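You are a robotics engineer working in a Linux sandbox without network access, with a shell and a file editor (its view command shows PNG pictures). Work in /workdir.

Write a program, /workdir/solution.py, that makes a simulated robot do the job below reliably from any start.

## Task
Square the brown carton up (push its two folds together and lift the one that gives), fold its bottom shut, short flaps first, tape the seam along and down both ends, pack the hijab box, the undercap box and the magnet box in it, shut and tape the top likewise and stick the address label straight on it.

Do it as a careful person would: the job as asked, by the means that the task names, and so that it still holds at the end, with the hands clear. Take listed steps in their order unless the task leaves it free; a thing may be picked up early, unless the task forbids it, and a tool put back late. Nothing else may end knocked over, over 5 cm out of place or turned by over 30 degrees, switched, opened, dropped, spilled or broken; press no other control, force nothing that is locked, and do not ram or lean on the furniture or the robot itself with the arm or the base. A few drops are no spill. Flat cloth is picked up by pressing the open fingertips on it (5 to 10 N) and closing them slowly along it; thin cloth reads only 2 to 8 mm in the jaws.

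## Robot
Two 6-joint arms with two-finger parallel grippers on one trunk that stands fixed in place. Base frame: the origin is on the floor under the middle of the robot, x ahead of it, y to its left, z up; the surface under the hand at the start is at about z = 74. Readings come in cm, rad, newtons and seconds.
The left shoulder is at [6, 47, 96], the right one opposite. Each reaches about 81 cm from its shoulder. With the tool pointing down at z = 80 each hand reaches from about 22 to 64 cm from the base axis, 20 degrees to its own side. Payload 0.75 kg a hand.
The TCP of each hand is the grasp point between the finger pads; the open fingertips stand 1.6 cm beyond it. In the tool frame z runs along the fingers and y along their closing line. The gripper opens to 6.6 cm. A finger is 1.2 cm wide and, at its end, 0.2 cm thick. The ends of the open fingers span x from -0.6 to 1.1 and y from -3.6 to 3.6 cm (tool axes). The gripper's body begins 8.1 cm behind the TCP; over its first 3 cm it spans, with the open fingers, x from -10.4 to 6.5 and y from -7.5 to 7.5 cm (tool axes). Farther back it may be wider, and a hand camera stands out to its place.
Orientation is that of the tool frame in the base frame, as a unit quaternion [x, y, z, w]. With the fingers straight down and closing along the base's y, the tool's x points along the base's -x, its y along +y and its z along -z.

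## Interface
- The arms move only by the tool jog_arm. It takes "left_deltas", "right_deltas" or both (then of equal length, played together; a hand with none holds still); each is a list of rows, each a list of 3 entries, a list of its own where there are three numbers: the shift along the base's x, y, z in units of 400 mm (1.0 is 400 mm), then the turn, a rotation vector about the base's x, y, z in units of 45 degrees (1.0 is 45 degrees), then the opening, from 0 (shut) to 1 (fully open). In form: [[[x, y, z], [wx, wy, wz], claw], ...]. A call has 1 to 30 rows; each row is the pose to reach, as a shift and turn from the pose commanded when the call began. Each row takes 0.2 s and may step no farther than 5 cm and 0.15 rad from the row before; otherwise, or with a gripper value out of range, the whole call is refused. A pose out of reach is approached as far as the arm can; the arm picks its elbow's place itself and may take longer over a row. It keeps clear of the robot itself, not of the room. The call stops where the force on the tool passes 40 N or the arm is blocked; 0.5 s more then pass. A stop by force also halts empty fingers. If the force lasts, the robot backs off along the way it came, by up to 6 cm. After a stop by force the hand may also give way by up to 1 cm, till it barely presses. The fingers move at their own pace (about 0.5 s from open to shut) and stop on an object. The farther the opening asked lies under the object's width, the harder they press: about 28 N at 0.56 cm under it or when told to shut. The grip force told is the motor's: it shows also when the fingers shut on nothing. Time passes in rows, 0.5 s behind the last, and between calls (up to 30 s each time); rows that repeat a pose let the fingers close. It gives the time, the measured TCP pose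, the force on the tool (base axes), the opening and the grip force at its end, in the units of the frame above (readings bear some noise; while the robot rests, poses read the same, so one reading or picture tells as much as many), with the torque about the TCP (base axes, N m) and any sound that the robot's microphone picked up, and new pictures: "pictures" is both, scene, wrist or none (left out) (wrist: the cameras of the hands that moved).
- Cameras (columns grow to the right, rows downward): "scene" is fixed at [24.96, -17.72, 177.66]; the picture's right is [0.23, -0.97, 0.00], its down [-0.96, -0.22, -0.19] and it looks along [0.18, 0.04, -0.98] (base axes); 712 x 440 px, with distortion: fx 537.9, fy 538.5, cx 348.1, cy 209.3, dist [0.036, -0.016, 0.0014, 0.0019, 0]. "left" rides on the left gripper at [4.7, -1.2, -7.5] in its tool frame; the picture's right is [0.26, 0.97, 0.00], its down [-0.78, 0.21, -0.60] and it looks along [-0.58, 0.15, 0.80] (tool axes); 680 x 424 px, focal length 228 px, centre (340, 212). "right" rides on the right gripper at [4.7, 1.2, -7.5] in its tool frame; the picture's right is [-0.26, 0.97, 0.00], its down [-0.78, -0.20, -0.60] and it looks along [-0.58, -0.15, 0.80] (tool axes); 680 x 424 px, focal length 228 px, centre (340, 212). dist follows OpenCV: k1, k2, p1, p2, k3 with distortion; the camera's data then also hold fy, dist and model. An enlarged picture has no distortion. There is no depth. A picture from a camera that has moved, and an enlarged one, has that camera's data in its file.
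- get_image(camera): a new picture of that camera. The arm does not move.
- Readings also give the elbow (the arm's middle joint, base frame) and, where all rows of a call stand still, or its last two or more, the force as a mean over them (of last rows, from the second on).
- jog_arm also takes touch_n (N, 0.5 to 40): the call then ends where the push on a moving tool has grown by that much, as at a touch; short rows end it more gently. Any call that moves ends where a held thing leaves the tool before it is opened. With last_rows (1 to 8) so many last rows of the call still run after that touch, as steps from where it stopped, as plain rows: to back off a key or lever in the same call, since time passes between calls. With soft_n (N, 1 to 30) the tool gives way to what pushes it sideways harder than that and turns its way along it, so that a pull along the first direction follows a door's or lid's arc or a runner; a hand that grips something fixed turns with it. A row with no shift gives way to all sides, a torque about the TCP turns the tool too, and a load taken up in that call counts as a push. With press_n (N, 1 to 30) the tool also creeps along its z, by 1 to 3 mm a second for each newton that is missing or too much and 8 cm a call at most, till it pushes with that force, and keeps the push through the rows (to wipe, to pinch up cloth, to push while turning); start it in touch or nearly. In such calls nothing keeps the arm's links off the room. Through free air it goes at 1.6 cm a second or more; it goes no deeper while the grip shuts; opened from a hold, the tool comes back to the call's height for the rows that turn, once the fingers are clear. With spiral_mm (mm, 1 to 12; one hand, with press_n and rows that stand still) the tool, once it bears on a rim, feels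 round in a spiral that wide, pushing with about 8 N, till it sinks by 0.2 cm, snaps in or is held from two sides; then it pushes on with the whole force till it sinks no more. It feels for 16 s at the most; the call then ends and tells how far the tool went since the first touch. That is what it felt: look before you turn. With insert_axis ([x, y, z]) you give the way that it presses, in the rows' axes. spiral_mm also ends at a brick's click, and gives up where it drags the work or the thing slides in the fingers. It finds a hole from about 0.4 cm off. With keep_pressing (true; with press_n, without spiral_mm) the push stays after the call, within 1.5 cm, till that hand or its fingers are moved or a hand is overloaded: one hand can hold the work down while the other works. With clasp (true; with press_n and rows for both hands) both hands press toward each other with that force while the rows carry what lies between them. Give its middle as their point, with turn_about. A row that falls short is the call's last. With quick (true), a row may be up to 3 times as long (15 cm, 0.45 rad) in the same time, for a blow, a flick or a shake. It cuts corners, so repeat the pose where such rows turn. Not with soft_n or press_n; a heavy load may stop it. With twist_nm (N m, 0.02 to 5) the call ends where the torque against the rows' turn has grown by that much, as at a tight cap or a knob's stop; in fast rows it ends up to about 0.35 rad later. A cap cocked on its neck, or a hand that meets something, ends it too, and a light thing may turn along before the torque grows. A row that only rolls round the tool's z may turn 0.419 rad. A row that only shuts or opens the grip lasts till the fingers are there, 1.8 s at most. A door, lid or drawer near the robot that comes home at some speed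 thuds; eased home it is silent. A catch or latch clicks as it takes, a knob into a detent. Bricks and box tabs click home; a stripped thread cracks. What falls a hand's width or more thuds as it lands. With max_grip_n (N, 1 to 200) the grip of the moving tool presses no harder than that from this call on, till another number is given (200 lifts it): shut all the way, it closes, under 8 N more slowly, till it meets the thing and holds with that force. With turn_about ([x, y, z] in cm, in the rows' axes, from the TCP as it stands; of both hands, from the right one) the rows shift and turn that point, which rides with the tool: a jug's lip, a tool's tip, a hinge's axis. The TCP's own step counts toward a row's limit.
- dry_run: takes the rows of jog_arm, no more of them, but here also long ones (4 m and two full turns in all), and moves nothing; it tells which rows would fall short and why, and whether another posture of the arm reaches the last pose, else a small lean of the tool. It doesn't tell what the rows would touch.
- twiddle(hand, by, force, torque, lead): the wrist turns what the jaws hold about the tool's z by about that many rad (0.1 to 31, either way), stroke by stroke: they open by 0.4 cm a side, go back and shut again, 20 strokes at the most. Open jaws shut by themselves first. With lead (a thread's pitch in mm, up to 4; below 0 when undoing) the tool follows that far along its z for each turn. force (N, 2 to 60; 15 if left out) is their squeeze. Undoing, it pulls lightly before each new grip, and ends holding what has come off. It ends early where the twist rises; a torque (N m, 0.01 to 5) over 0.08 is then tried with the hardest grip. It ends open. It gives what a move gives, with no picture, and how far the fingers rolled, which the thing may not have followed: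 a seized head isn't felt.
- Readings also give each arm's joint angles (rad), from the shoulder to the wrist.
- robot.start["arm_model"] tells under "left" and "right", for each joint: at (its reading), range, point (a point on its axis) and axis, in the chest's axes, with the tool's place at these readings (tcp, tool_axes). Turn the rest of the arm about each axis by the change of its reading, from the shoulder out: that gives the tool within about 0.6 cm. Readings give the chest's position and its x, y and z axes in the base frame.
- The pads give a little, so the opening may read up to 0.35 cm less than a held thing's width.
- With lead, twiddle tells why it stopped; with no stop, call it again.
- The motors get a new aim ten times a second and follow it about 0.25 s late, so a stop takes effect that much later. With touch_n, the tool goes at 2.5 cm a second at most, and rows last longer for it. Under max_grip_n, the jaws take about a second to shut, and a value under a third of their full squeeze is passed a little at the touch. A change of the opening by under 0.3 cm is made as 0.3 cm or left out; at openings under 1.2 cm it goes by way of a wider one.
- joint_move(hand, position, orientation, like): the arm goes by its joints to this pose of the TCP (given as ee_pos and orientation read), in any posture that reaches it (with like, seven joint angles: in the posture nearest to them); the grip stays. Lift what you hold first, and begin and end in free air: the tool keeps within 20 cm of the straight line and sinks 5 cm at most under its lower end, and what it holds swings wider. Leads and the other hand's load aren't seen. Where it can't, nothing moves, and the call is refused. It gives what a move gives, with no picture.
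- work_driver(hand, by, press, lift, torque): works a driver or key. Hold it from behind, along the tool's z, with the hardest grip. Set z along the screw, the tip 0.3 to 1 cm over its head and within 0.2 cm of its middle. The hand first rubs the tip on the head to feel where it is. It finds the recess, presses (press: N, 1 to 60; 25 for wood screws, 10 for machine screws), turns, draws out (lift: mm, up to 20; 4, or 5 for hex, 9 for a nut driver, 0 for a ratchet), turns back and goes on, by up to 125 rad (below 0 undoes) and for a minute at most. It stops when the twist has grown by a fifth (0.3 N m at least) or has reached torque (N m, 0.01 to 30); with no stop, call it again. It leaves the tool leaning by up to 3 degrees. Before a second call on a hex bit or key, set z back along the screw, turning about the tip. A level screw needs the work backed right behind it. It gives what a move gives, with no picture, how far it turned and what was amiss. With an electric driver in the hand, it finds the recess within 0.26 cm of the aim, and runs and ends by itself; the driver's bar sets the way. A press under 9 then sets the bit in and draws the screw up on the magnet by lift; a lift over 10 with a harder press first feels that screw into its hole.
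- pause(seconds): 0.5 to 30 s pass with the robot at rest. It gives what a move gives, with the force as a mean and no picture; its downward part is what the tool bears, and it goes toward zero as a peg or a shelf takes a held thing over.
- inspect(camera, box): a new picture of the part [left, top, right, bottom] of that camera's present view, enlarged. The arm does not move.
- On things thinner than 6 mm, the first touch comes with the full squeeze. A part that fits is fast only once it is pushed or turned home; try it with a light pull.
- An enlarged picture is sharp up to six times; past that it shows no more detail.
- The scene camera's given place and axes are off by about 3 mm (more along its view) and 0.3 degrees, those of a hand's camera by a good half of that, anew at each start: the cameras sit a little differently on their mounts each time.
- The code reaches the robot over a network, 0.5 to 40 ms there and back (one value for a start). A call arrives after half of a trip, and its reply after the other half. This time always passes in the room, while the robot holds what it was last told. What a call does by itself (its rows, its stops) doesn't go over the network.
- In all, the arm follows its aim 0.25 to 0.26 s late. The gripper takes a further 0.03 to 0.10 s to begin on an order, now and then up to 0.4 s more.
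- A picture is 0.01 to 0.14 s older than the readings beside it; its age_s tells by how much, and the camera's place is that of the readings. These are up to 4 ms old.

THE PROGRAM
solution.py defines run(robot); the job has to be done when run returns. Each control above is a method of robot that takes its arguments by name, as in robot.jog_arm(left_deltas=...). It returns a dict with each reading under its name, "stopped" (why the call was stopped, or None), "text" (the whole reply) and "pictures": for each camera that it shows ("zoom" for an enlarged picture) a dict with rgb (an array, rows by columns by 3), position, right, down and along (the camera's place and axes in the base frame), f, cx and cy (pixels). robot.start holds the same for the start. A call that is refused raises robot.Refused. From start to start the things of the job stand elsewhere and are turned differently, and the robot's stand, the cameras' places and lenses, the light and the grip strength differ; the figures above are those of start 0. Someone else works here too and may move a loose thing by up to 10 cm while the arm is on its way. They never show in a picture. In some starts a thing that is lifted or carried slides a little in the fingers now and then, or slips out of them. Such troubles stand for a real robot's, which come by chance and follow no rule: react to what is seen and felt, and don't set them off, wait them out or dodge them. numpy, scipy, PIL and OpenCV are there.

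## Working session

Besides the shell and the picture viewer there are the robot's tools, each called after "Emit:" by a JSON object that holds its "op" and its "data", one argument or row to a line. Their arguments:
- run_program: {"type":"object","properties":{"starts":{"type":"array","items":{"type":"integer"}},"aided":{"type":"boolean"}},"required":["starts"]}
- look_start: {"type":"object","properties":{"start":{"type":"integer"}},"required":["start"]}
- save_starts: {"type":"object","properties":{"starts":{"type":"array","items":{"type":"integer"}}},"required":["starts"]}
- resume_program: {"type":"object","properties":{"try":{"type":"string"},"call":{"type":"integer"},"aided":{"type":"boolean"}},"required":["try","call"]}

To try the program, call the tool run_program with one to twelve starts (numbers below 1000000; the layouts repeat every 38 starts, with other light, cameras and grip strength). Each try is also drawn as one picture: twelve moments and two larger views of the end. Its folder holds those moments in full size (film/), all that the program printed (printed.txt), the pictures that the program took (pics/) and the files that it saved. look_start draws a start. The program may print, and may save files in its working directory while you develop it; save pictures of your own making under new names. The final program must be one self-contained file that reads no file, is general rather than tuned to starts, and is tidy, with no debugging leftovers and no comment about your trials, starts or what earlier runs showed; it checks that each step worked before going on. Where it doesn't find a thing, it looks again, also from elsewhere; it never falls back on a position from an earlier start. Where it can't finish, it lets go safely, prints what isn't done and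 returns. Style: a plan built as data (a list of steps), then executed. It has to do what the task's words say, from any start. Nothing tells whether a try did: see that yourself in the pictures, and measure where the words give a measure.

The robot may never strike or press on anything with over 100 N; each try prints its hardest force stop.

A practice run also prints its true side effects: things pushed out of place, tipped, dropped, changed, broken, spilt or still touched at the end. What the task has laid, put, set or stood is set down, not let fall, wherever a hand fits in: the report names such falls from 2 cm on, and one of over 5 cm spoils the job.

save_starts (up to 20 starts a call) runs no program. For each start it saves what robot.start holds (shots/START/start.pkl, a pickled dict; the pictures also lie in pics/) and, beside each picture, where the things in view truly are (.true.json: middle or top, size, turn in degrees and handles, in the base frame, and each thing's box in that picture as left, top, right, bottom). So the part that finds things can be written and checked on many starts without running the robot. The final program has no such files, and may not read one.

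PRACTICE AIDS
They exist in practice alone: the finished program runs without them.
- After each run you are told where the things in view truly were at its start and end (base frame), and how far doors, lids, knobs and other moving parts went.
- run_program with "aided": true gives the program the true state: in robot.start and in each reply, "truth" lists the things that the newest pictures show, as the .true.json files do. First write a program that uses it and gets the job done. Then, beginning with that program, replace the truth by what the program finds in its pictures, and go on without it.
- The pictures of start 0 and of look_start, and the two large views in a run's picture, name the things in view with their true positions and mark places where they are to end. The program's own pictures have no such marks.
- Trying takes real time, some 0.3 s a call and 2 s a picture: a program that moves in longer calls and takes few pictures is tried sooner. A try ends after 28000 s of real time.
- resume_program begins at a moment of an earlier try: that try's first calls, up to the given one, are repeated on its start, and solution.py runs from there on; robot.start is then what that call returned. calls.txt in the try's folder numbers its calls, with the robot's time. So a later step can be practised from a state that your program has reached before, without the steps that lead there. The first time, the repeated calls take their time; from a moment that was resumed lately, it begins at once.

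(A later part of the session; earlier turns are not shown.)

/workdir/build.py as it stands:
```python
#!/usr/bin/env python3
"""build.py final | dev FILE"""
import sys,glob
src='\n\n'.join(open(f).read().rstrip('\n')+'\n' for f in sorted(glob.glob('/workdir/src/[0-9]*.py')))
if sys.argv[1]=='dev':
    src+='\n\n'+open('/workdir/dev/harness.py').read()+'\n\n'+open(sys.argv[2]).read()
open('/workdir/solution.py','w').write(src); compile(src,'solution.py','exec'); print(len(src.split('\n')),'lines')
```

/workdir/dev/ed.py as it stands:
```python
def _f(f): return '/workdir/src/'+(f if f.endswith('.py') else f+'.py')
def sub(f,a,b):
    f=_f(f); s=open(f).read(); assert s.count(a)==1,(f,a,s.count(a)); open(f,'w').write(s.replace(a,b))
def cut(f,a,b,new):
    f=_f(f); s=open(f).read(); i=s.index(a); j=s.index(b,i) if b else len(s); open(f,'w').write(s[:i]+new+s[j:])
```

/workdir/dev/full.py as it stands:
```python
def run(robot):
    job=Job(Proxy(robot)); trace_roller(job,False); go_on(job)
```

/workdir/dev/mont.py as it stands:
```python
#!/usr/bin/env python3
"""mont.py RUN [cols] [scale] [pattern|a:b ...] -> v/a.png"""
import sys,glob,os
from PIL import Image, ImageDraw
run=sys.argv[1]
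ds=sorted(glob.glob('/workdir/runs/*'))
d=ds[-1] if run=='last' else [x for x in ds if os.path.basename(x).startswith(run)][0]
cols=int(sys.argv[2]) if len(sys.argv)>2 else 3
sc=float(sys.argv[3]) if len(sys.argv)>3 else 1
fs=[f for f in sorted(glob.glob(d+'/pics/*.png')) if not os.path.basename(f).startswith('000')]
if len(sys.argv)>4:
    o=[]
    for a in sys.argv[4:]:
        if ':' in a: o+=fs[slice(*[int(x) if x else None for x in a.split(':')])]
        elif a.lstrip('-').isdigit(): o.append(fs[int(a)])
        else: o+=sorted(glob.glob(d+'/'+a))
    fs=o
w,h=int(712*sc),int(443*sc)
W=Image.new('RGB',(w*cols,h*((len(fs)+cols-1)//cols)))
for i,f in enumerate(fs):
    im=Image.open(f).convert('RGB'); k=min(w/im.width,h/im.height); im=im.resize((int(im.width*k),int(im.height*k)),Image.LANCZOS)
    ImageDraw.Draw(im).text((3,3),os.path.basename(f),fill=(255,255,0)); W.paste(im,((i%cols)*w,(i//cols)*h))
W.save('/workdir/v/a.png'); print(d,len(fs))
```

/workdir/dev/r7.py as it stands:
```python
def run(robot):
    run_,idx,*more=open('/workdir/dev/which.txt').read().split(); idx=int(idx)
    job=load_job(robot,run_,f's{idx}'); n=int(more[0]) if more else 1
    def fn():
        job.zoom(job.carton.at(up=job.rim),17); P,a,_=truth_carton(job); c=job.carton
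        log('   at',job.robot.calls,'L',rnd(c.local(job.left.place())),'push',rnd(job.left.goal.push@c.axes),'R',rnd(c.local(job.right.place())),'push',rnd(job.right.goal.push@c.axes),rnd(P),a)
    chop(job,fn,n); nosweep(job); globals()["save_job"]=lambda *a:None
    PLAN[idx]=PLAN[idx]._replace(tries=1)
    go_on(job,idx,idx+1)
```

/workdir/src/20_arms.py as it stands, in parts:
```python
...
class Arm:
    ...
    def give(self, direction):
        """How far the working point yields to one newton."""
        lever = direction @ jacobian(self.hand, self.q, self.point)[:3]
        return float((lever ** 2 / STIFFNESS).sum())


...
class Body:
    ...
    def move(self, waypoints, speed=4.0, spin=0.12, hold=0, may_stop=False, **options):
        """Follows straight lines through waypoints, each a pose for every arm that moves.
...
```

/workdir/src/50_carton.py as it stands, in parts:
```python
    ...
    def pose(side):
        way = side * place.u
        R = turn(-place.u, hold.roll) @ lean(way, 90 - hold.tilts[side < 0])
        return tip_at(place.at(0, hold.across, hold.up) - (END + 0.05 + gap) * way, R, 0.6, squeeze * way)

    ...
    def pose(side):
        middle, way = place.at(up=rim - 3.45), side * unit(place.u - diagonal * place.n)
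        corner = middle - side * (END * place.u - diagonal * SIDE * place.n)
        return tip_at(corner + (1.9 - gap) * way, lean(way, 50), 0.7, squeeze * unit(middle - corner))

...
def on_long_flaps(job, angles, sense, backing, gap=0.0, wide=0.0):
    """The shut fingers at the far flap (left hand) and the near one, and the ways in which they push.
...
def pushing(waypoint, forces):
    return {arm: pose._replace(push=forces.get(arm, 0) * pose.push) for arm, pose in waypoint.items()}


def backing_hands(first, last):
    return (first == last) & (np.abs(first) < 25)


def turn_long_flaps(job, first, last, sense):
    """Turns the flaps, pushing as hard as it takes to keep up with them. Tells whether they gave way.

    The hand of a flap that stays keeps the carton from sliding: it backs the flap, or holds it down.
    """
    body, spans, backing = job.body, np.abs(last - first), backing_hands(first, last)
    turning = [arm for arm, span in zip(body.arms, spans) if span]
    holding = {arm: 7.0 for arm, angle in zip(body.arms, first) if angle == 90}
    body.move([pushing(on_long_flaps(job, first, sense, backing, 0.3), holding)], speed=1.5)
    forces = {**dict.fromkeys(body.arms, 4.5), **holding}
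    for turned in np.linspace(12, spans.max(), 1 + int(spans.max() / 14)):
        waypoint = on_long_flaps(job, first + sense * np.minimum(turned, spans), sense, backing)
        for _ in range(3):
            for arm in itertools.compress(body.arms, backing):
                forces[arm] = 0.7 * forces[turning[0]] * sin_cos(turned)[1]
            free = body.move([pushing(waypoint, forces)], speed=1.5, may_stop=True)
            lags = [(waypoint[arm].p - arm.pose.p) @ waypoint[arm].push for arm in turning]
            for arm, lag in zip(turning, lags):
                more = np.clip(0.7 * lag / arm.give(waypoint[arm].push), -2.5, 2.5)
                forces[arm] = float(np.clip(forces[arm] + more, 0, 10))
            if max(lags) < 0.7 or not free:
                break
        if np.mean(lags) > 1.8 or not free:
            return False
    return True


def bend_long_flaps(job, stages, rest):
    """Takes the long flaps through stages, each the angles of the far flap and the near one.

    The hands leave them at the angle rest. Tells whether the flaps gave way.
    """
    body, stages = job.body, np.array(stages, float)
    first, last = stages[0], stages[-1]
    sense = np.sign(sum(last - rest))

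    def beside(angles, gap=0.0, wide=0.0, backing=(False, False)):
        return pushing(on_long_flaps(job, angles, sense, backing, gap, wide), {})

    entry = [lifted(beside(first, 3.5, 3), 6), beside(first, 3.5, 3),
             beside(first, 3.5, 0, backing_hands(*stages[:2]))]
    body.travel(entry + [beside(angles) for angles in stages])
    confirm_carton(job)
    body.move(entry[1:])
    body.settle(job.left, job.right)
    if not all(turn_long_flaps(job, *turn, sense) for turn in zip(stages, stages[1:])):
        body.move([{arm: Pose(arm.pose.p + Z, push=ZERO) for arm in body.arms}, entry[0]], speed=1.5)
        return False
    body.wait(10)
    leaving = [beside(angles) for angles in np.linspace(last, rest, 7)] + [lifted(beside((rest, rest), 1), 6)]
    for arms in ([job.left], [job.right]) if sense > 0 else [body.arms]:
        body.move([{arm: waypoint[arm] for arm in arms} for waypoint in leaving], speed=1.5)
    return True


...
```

```bash
cd /workdir; sed -n 1,180p src/20_arms.py; python dev/mont.py 161_start5 2 0.9 $(cd runs/161_start5; ls pics/*zoom.png | sed -n '6p;8p;10p;12p')
```

```text
# --------------------------------------------------------------------------------------------
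# The arms
# --------------------------------------------------------------------------------------------

TIP = 1.6
OPENING = 6.6
SHOULDER = {'left': vec(6, 47, 96), 'right': vec(6, -47, 96)}
MIRROR = {'left': -1, 'right': 1}
UPPER_ARM, FOREARM, WRIST_TO_TCP = vec(6, 0, 30), 30.0, 20.0
ARM_LENGTH = norm(UPPER_ARM) + FOREARM
JOINT_LOW = vec(-3.05, -1.81, 0.035, -3.05, -1.83, -3.05)
JOINT_HIGH = vec(3.05, 1.22, 3.10, 3.05, 2.19, 3.05)
WRIST_BEND = 4
FOLDED = vec(0.1, -0.35, 2.0)
RAISED = vec(-0.35, 1.3)

# The joints are soft: their stiffness (N cm/rad), how far friction and gravity leave them behind
# their command (rad), and how uncertain the torques are that follow from this (N cm).
STIFFNESS = vec(6000, 26500, 22700, 1200, 4000, 1000)
DRAG = vec(2.2, 10, 6, 3.5, 4, 3) / 1000
SAG = vec(0.5, -6, -3.5, 0, 0, 0) / 1000
TORQUE_NOISE = vec(15, 250, 140, 6, 15, 5)

# A pose of the TCP, the opening (0 to 1) and the force to exert there. None keeps what was.
Pose = namedtuple('Pose', 'p R grip push', defaults=(None,) * 4)


def tip_at(point, R, grip=None, push=None):
    return Pose(point - TIP * R[:, 2], R, grip, push)


def moved(pose, shift):
    return pose._replace(p=pose.p + shift)


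def about_z(angle):
    sin, cos = math.sin(angle), math.cos(angle)
    return np.array([[cos, -sin, 0], [sin, cos, 0], [0, 0, 1]])


def about_y(angle):
    sin, cos = math.sin(angle), math.cos(angle)
    return np.array([[cos, 0, sin], [0, 1, 0], [-sin, 0, cos]])


def chain(hand, q):
    """The TCP's pose at these joint angles, with each joint's axis and a point on it."""
    side, shoulder = MIRROR[hand], SHOULDER[hand]
    base = about_z(side * q[0])
    elbow = shoulder + base @ about_y(q[1]) @ UPPER_ARM
    forearm = base @ about_y(q[1] + q[2])
    wrist = elbow + FOREARM * forearm[:, 2]
    rolled = forearm @ about_z(side * q[3])
    R = rolled @ about_y(q[4]) @ about_z(side * q[5])
    axes = [side * Z, base[:, 1], base[:, 1], side * forearm[:, 2], rolled[:, 1], side * R[:, 2]]
    points = [shoulder, shoulder, elbow, wrist, wrist, wrist]
    return Pose(wrist + WRIST_TO_TCP * R[:, 2], R), np.array(axes), np.array(points)


def jacobian(hand, q, point=ZERO):
    """How a point of the tool (tool axes) moves and turns with the joints."""
    pose, axes, points = chain(hand, q)
    return np.vstack([np.cross(axes, pose.p + pose.R @ point - points).T, axes.T])


def slack(hand, pose):
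    """How much farther the arm could stretch at this pose."""
    return ARM_LENGTH - norm(pose.p - WRIST_TO_TCP * pose.R[:, 2] - SHOULDER[hand])


def within_reach(hand, pose, spare):
    """The pose, drawn toward the shoulder if the arm could not stretch that much farther."""
    inward = unit(SHOULDER[hand] - pose.p + WRIST_TO_TCP * pose.R[:, 2])
    return moved(pose, max(0.0, spare - slack(hand, pose)) * inward)


def postures(hand, pose):
    """The joint angles for a pose, with the wrist bent one way and the other."""
    wrist = pose.p - WRIST_TO_TCP * pose.R[:, 2] - SHOULDER[hand]
    upper, crook = norm(UPPER_ARM), math.atan2(UPPER_ARM[0], UPPER_ARM[2])
    swing, side = math.atan2(wrist[1], wrist[0]), MIRROR[hand]
    bend = math.acos(min(1.0, (wrist @ wrist - upper ** 2 - FOREARM ** 2) / (2 * upper * FOREARM)))
    lift = (math.atan2(norm(wrist[:2]), wrist[2]) - crook
            - math.atan2(FOREARM * math.sin(bend), upper + FOREARM * math.cos(bend)))
    M = (about_z(swing) @ about_y(lift + bend + crook)).T @ pose.R
    roll, spin = math.atan2(M[1, 2], M[0, 2]), math.atan2(M[2, 1], -M[2, 0])
    pitch = math.acos(min(1.0, max(-1.0, M[2, 2])))
    return [vec(side * swing, lift, bend + crook, side * wrap(roll + half, math.tau), sign * pitch,
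                side * wrap(spin + half, math.tau)) for sign, half in ((1, 0), (-1, math.pi))]


def posture_near(hand, pose, near):
    options = postures(hand, pose)
    for q in options:
        q[3::2] = near[3::2] + wrap(q[3::2] - near[3::2], math.tau)
    return min(options, key=lambda q: np.abs(q - near).sum())


def blend(a, b, share):
    R = matrix(share * rotvec(b.R @ a.R.T)) @ a.R
    push = None if a.push is None or b.push is None else a.push + share * (b.push - a.push)
    return Pose(a.p + share * (b.p - a.p), R, b.grip, push)


def steps_between(a, b, length, angle):
    return max(1, math.ceil(max(norm(b.p - a.p) / length, norm(rotvec(b.R @ a.R.T)) / angle) - 1e-6))


def best_posture(hand, path):
    """The posture to begin a path in, and how easily the arm follows it (over 0 if it can)."""
    poses = [path[0]]
    for a, b in zip(path, path[1:]):
        count = steps_between(a, b, 6, 0.2)
        poses += [blend(a, b, (i + 1) / count) for i in range(count)]
    reach = (min(slack(hand, pose) for pose in poses) - 3.5) / 10
    options = []
    for first in postures(hand, path[0]):
        Q = np.array(list(itertools.accumulate(poses, lambda q, pose: posture_near(hand, pose, q),
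                                               initial=first)))
        margin = min((Q - JOINT_LOW).min(), (JOINT_HIGH - Q).min(),
                     (Q[:, WRIST_BEND] * np.sign(first[WRIST_BEND])).min() - 0.1) - 0.08
        options.append((min(margin, 0.4) - 0.04 * np.abs(Q[:, 3]).mean(), margin, first))
    _, margin, first = max(options, key=lambda option: option[0])
    return first, min(reach, margin)


class Arm:
    """One arm: where it is meant to be, what it is told, and where it is."""

    def __init__(self, hand, reading):
        self.hand, self.offsets = hand, np.zeros(6)
        self.empty()
        self.relax()
        self.read(reading)
        self.restart(min(1.0, self.opening / OPENING))

    def empty(self):
        self.carry(TIP * Z, 0.0, ZERO, np.zeros((0, 3)))

    def carry(self, point, weight, centre, extent):
        """Notes the held thing: where it works, its weight and centre, and its outer points."""
        self.point, self.weight, self.centre, self.extent = point, weight, centre, extent

    def read(self, reading):
        self.reported = Pose(vec(*reading[self.hand + '_ee_pos']),
                             Rotation.from_quat(reading[self.hand + '_orientation']).as_matrix())
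        self.motors = posture_near(self.hand, self.reported,
                                   np.delete(reading[self.hand + '_joint angles'], 2))
        self.opening = reading[self.hand + '_opening']

    @property
    def joints(self):
        return self.motors + self.offsets

    @property
    def pose(self):
        return chain(self.hand, self.joints)[0]

    def restart(self, grip):
        """Takes the measured pose as the commanded one, which is roughly so after a stop."""
        self.told, self.goal = self.reported, self.pose._replace(grip=grip, push=ZERO)
        self.q, self.drag, self.told_exactly = self.joints, np.zeros(6), False

    def relax(self):
        """Forgets the corrections that were made to the commands."""
        self.bias, self.trim = SAG, np.zeros(6)

    def _holding_torque(self, q):
        return self.weight * jacobian(self.hand, q, self.centre)[2]

    def aim(self, goal):
        """The command that brings the soft arm to a goal and makes it push there."""
        q = posture_near(self.hand, goal, self.q)
        self.drag = np.clip(self.drag + (q - self.q) / 0.003, -1, 1)
        self.q, self.goal = q, goal
        torque = goal.push @ jacobian(self.hand, q, self.point)[:3] + self._holding_torque(q)
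        lead = DRAG * (1 + self.weight / 12) * self.drag + self.bias + torque / STIFFNESS
        motors = chain(self.hand, q - self.offsets)[0]
        lead = self.trim + jacobian(self.hand, q - self.offsets) @ lead
        return within_reach(self.hand, Pose(motors.p + lead[:3], matrix(lead[3:]) @ motors.R, goal.grip), 2)
/workdir/runs/161_start5 4
```

View /workdir/v/a.png

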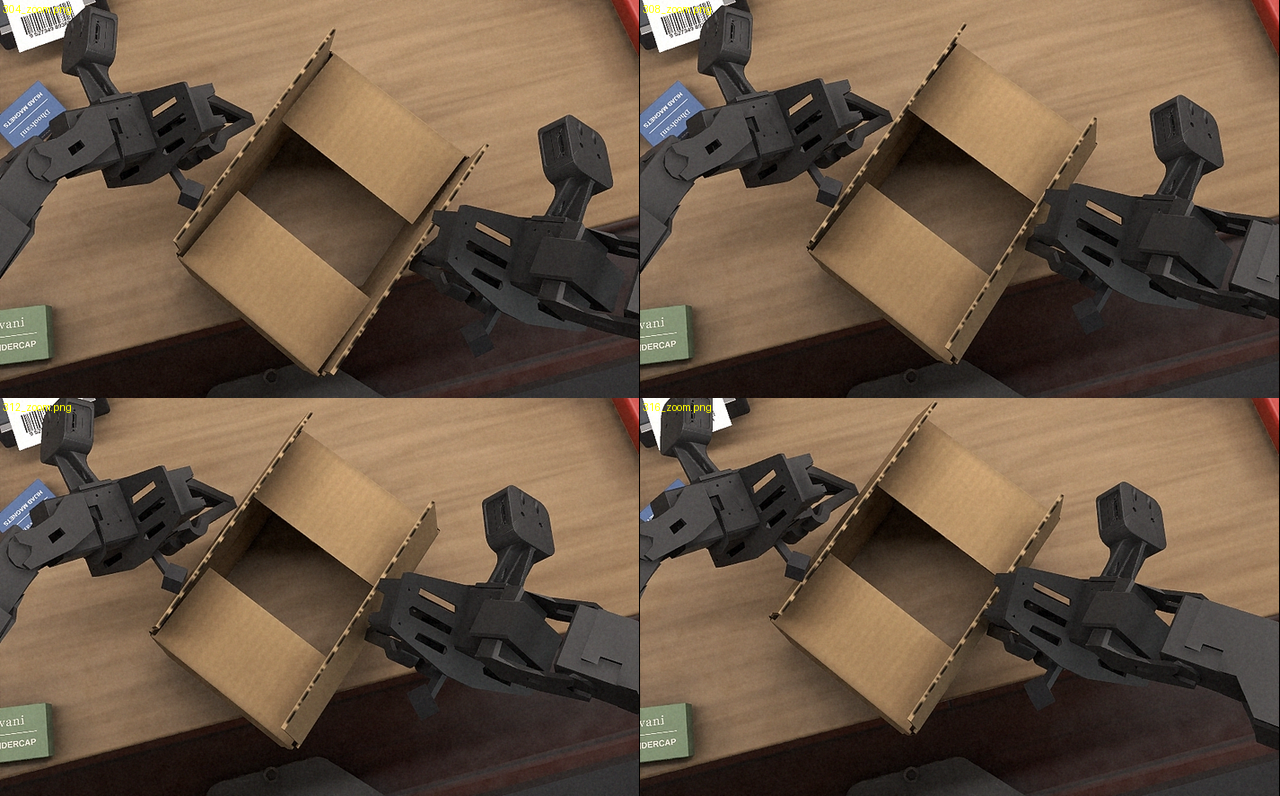

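```bash
cd /workdir/dev; python - <<'E'
from ed import *
cut('50_carton','def turn_long_flaps(job','def bend_long_flaps(job','''def turn_long_flaps(job, first, last, sense):
    """Turns the flaps, pushing as hard as it takes to keep up with them. Tells whether they gave way.

    The hand of a flap that stays keeps the carton from sliding: it backs the flap, or holds it down.
    """
    body, spans, backing = job.body, np.abs(last - first), backing_hands(first, last)
    holding = {arm: 7.0 for arm, angle in zip(body.arms, first) if angle == 90}
    forces = {arm: 4.0 for arm in body.arms if arm not in holding}
    body.move([pushing(on_long_flaps(job, first, sense, backing, 0.3), holding)], speed=1.5)
    for turned in (12, *np.linspace(21, spans.max(), int(spans.max() / 14))):
        waypoint = on_long_flaps(job, first + sense * np.minimum(turned, spans), sense, backing)
        for _ in range(4):
            free = body.move([pushing(waypoint, {**forces, **holding})], speed=1.5, may_stop=True)
            lags = {arm: (waypoint[arm].p - arm.pose.p) @ waypoint[arm].push for arm in forces}
            for arm, lag in lags.items():
                more = np.clip(0.8 * lag / arm.give(waypoint[arm].push), -2.5, 2.5)
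                forces[arm] = float(np.clip(forces[arm] + more, 0, 10))
            if max(lags.values()) < 0.5 or not free:
                break
        if sum(lags.values()) > 3 or not free:
            return False
    return True


''')
E
cd ..; python build.py dev dev/r7.py; echo 159_start5 5 > dev/which.txt
```

```text
3106 lines
```

Emit:
{"op": "resume_program", "data": {
  "try": "159_start5",
  "call": 252,
  "aided": true
}}

```text
start 5: the program ran to its end; ended at 570 s after 84 calls; force stops 0; side effects: none; picture: runs/162_start5/film.png
truly, at the start (base frame, cm): hijab box middle [34.0, 11.6, 75.9], turned -94.0 degrees; brown carton inside top [51.8, -10.2, 81.8], turned -141.0 degrees; undercap box middle [34.0, 25.9, 75.7], turned -97.0 degrees; magnet box middle [54.8, 19.0, 75.3], turned 121.0 degrees; address label middle [66.2, 14.8, 81.5], turned -83.0 degrees; brown carton back wall middle [43.1, -23.1, 75.1], turned to 178.0 degrees (shut 90.0, open 0.0); brown carton back bottom flap middle [37.4, -16.2, 75.1], turned to 0.0 degrees (shut 90.0, open 0.0); brown carton right bottom flap middle [35.0, -18.7, 74.4], turned to -0.0 degrees (shut 90.0, open 0.0); brown carton back top flap middle [48.7, -30.0, 75.1], turned to 0.0 degrees (shut 90.0, open 0.0); brown carton front bottom flap middle [49.0, -6.7, 74.2], turned to 0.0 degrees (shut 90.0, open 0.0); rung bracket middle [37.5, 35.5, 76.1], turned -94.0 degrees; brown carton left wall middle [57.4, -11.4, 74.8], turned to 2.0 degrees (shut 90.0, open 0.0); brown carton left bottom flap middle [52.0, -4.8, 74.8], turned to 0.0 degrees (shut 90.0, open 0.0); rung bracket middle [43.3, 35.5, 76.1], turned -90.0 degrees; brown carton front top flap middle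 [60.3, -20.5, 74.2], turned to 0.0 degrees (shut 90.0, open 0.0); brown carton left top flap middle [62.8, -18.0, 74.8], turned to 0.0 degrees (shut 90.0, open 0.0)
truly, at the end (base frame, cm): brown carton middle [31.5, -11.2, 86.6], turned -49.0 degrees; hijab box middle [58.2, 27.9, 75.9], turned 163.0 degrees; brown carton inside top [37.3, -6.2, 91.1], turned -49.0 degrees; undercap box middle [34.0, 25.9, 75.7], turned -97.0 degrees; magnet box middle [54.8, 19.0, 75.3], turned 121.0 degrees; address label middle [66.2, 14.8, 81.5], turned -83.0 degrees; brown carton front bottom flap middle [33.8, -9.2, 94.0], turned to 53.3 degrees (shut 90.0, open 0.0); brown carton right bottom flap middle [42.4, -11.9, 91.4], turned to 88.6 degrees (shut 90.0, open 0.0); rung bracket middle [37.5, 35.5, 76.1], turned -94.0 degrees; brown carton right wall middle [44.8, -14.8, 86.6], turned to 87.9 degrees (shut 90.0, open 0.0); rung bracket middle [43.3, 35.5, 76.1], turned -90.0 degrees; rung bracket middle [49.1, 35.5, 76.1], turned -86.0 degrees; brown carton back bottom flap middle [41.1, -3.5, 94.0], turned to 52.9 degrees (shut 90.0, open 0.0); brown carton front top flap middle [31.5, -11.1, 77.8], turned to 1.5 degrees (shut 90.0, open 0.0); rung middle [51.5, 40.7, 75.9], turned 0.0 degrees; brown carton right top flap middle [44.7, -14.8, 78.2], turned to 0.0 degrees (shut 90.0, open 0.0)
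truly, parts that move: brown carton back wall turns from 90 (shut) to 0 (open) degrees: 178 at the start, 92.1 to 178 on the way, 92.1 at the end; brown carton back bottom flap turns from 90 (shut) to 0 (open) degrees: 0 at the start, 0 to 90.3 on the way, 52.9 at the end; brown carton right bottom flap turns from 90 (shut) to 0 (open) degrees: -0 at the start, -0 to 98.6 on the way, 88.6 at the end; brown carton back top flap turns from 90 (shut) to 0 (open) degrees: 0 at the start, -0.2 to 3.2 on the way, 1.4 at the end; brown carton front bottom flap turns from 90 (shut) to 0 (open) degrees: 0 at the start, 0 to 90.4 on the way, 53.3 at the end; brown carton left wall turns from 90 (shut) to 0 (open) degrees: 2 at the start, 2 to 87.9 on the way, 87.9 at the end; brown carton left bottom flap turns from 90 (shut) to 0 (open) degrees: 0 at the start, 0 to 98.2 on the way, 93.1 at the end; brown carton front top flap turns from 90 (shut) to 0 (open) degrees: 0 at the start, 0 to 4.1 on the way, 1.5 at the end
```

```bash
cd /workdir; ./lg 162 210 | sed -E 's/push/p/g; s/ (lw|rw|bw|rbf|lbf): [0-9]+//g' | sed -n 7,32p; ./lg 162 | tail -3
```

```text
   at 261 L [1.2 11.8 19.5] p [0 0 0] R [-0.1 -11.9 22.5] p [0 0 0] [37.2 -6.1 -53] {bbf: 0 fbf: 1 btf: 1 ftf: 1}
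   at 263 L [1.2 8.6 19.1] p [0 0 0] R [0.1 -8.6 22.5] p [0 0 0] [36.5 -6.4 -50] {fbf: 1 btf: 1 ftf: 1}
   at 265 L [1.2 8 19.2] p [-0 -4 0] R [0.3 -7.2 22.3] p [0 3.9 -0.8] [37 -6.3 -49] {fbf: 12 bbf: 5 btf: 1 ftf: 1}
   at 267 L [1.2 8.3 19.3] p [-0 -3.7 0] R [0.2 -6.7 22.2] p [0 2.9 -1.1] [37.2 -6.1 -49] {fbf: 14 bbf: 6 btf: 2}
   at 269 L [1.2 8.5 19.4] p [-0 -3.7 0] R [0 -5.7 21.7] p [0 3.4 -2.4] [37.3 -5.8 -49] {fbf: 27 bbf: 6 btf: 3}
   at 271 L [1.2 8.5 19.4] p [-0 -3.9 0] R [-0.1 -4.6 20.9] p [0 3.4 -3.9] [37.3 -5.9 -49] {fbf: 45 bbf: 6 btf: 3}
   at 273 L [1.2 8.5 19.4] p [-0 -4.1 0] R [-0.1 -3.7 19.9] p [-0 2.1 -3.9] [37.3 -5.9 -49] {fbf: 63 bbf: 6 btf: 3}
   at 275 L [1.2 8.3 19.5] p [-0 -4.3 0] R [-0.2 -2.6 19.2] p [-0 0.6 -2.5] [37.2 -6 -49] {fbf: 77 bbf: 6 btf: 2 ftf: 1}
   at 277 L [1.2 8.1 19.5] p [-0 -4.3 0] R [-0.1 -2.2 17.9] p [-0 0 -2.5] [37 -6.1 -49] {fbf: 90 bbf: 6 ftf: 3 btf: 1}
   at 279 L [1.5 8.6 21.9] p [0 0 0] R [-0.1 -2.4 17.9] p [0 0 -7] [36.9 -6.2 -49] {fbf: 90 bbf: 2 ftf: 4}
   at 281 L [1.4 7.5 22.1] p [-0 -3.9 -0.8] R [-0.1 -2.4 17.9] p [0 0 -7] [36.9 -6.2 -49] {fbf: 90 bbf: 8 ftf: 4}
   at 283 L [1.2 7.4 21.9] p [0 -3.9 -1.5] R [-0.1 -2.4 17.9] p [0 0 -7] [36.9 -6.2 -49] {fbf: 90 bbf: 11 ftf: 4}
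   at 285 L [1.3 7.2 22.1] p [-0 -4.7 -1.8] R [-0.1 -2.4 17.9] p [0 0 -7] [36.9 -6.2 -49] {fbf: 90 bbf: 12 ftf: 4}
   at 287 L [1.3 7.1 22.2] p [0 -5.3 -2] R [-0.1 -2.4 17.9] p [0 0 -7] [36.9 -6.2 -49] {fbf: 90 bbf: 13 ftf: 4}
   at 289 L [1.4 6.9 22.5] p [-0 -5.9 -2.3] R [-0.1 -2.4 17.9] p [0 0 -7] [36.9 -6.2 -49] {fbf: 90 bbf: 15 ftf: 4}
   at 291 L [1.2 6 22] p [-0 -5.6 -3.9] R [-0.1 -2.4 17.9] p [0 0 -7] [36.9 -6.2 -49] {fbf: 90 bbf: 28 ftf: 4}
   at 293 L [1.2 4.9 21.8] p [-0 -6.2 -4.3] R [-0.1 -2.4 17.9] p [0 0 -7] [36.9 -6.2 -49] {fbf: 90 bbf: 39 ftf: 4}
   at 295 L [1.2 4.1 20.9] p [-0 -4.5 -5.2] R [-0.1 -2.4 17.9] p [0 0 -7] [36.9 -6.2 -49] {fbf: 90 bbf: 52 ftf: 4}
   at 297 L [1.1 3.6 20.2] p [0 -2.9 -5.5] R [-0.1 -2.4 17.9] p [0 0 -7] [36.9 -6.2 -49] {fbf: 90 bbf: 61 ftf: 4}
   at 299 L [0.9 3 18.6] p [-0 -1.5 -6.1] R [-0.1 -2.4 17.9] p [0 0 -7] [36.9 -6.2 -49] {fbf: 90 bbf: 80 ftf: 4}
   at 301 L [1 2.8 17.6] p [0 -0 -5.1] R [-0.1 -2.3 17.9] p [0 0 -7] [36.9 -6.2 -49] {bbf: 90 fbf: 90 ftf: 4}
   at 304 L [1.1 2.7 17.7] p [0 0 0] R [-0.1 -2.3 17.9] p [0 0 -7] [36.9 -6.2 -49] {bbf: 90 fbf: 90 ftf: 4}
   at 306 L [1.2 2.7 18.8] p [0 0 0] R [-0.1 -2.3 17.9] p [0 0 -7] [36.9 -6.2 -49] {fbf: 90 bbf: 77 ftf: 3}
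   at 308 L [1.1 3 19.8] p [0 0 0] R [-0.1 -2.3 17.9] p [0 0 -7] [36.9 -6.2 -49] {fbf: 90 bbf: 67 ftf: 3}
   at 310 L [1.3 3.8 20.4] p [0 0 0] R [-0.1 -2.3 17.9] p [0 0 -7] [36.9 -6.2 -49] {fbf: 90 bbf: 58 ftf: 3}
   at 312 L [1.3 5 21.1] p [0 0 0] R [-0.1 -2.3 17.9] p [0 0 -7] [36.9 -6.2 -49] {fbf: 90 bbf: 53 ftf: 3}
   at 334 L [1.3 7.5 28.6] push [0 0 0] R [0.1 -7.5 28.6] push [0 0 0] [37.2 -6.2 -49] {fbf: 53 bbf: 53 rbf: 89 lbf: 93 bw: 92 rw: 88 lw: 88 ftf: 2 btf: 1}
   stand ([37.6 -6.3 -50.9] (54 90 50 90 0)) TRUE [37.2 -6.2 -49] {fbf: 53 rbf: 89 rw: 88 bbf: 53 ftf: 2 lw: 88} (86.6 90)
>> 6 tape the bottom call 336 t=570
```

```bash
cd /workdir; python build.py dev dev/full.py
```

```text
3099 lines
```

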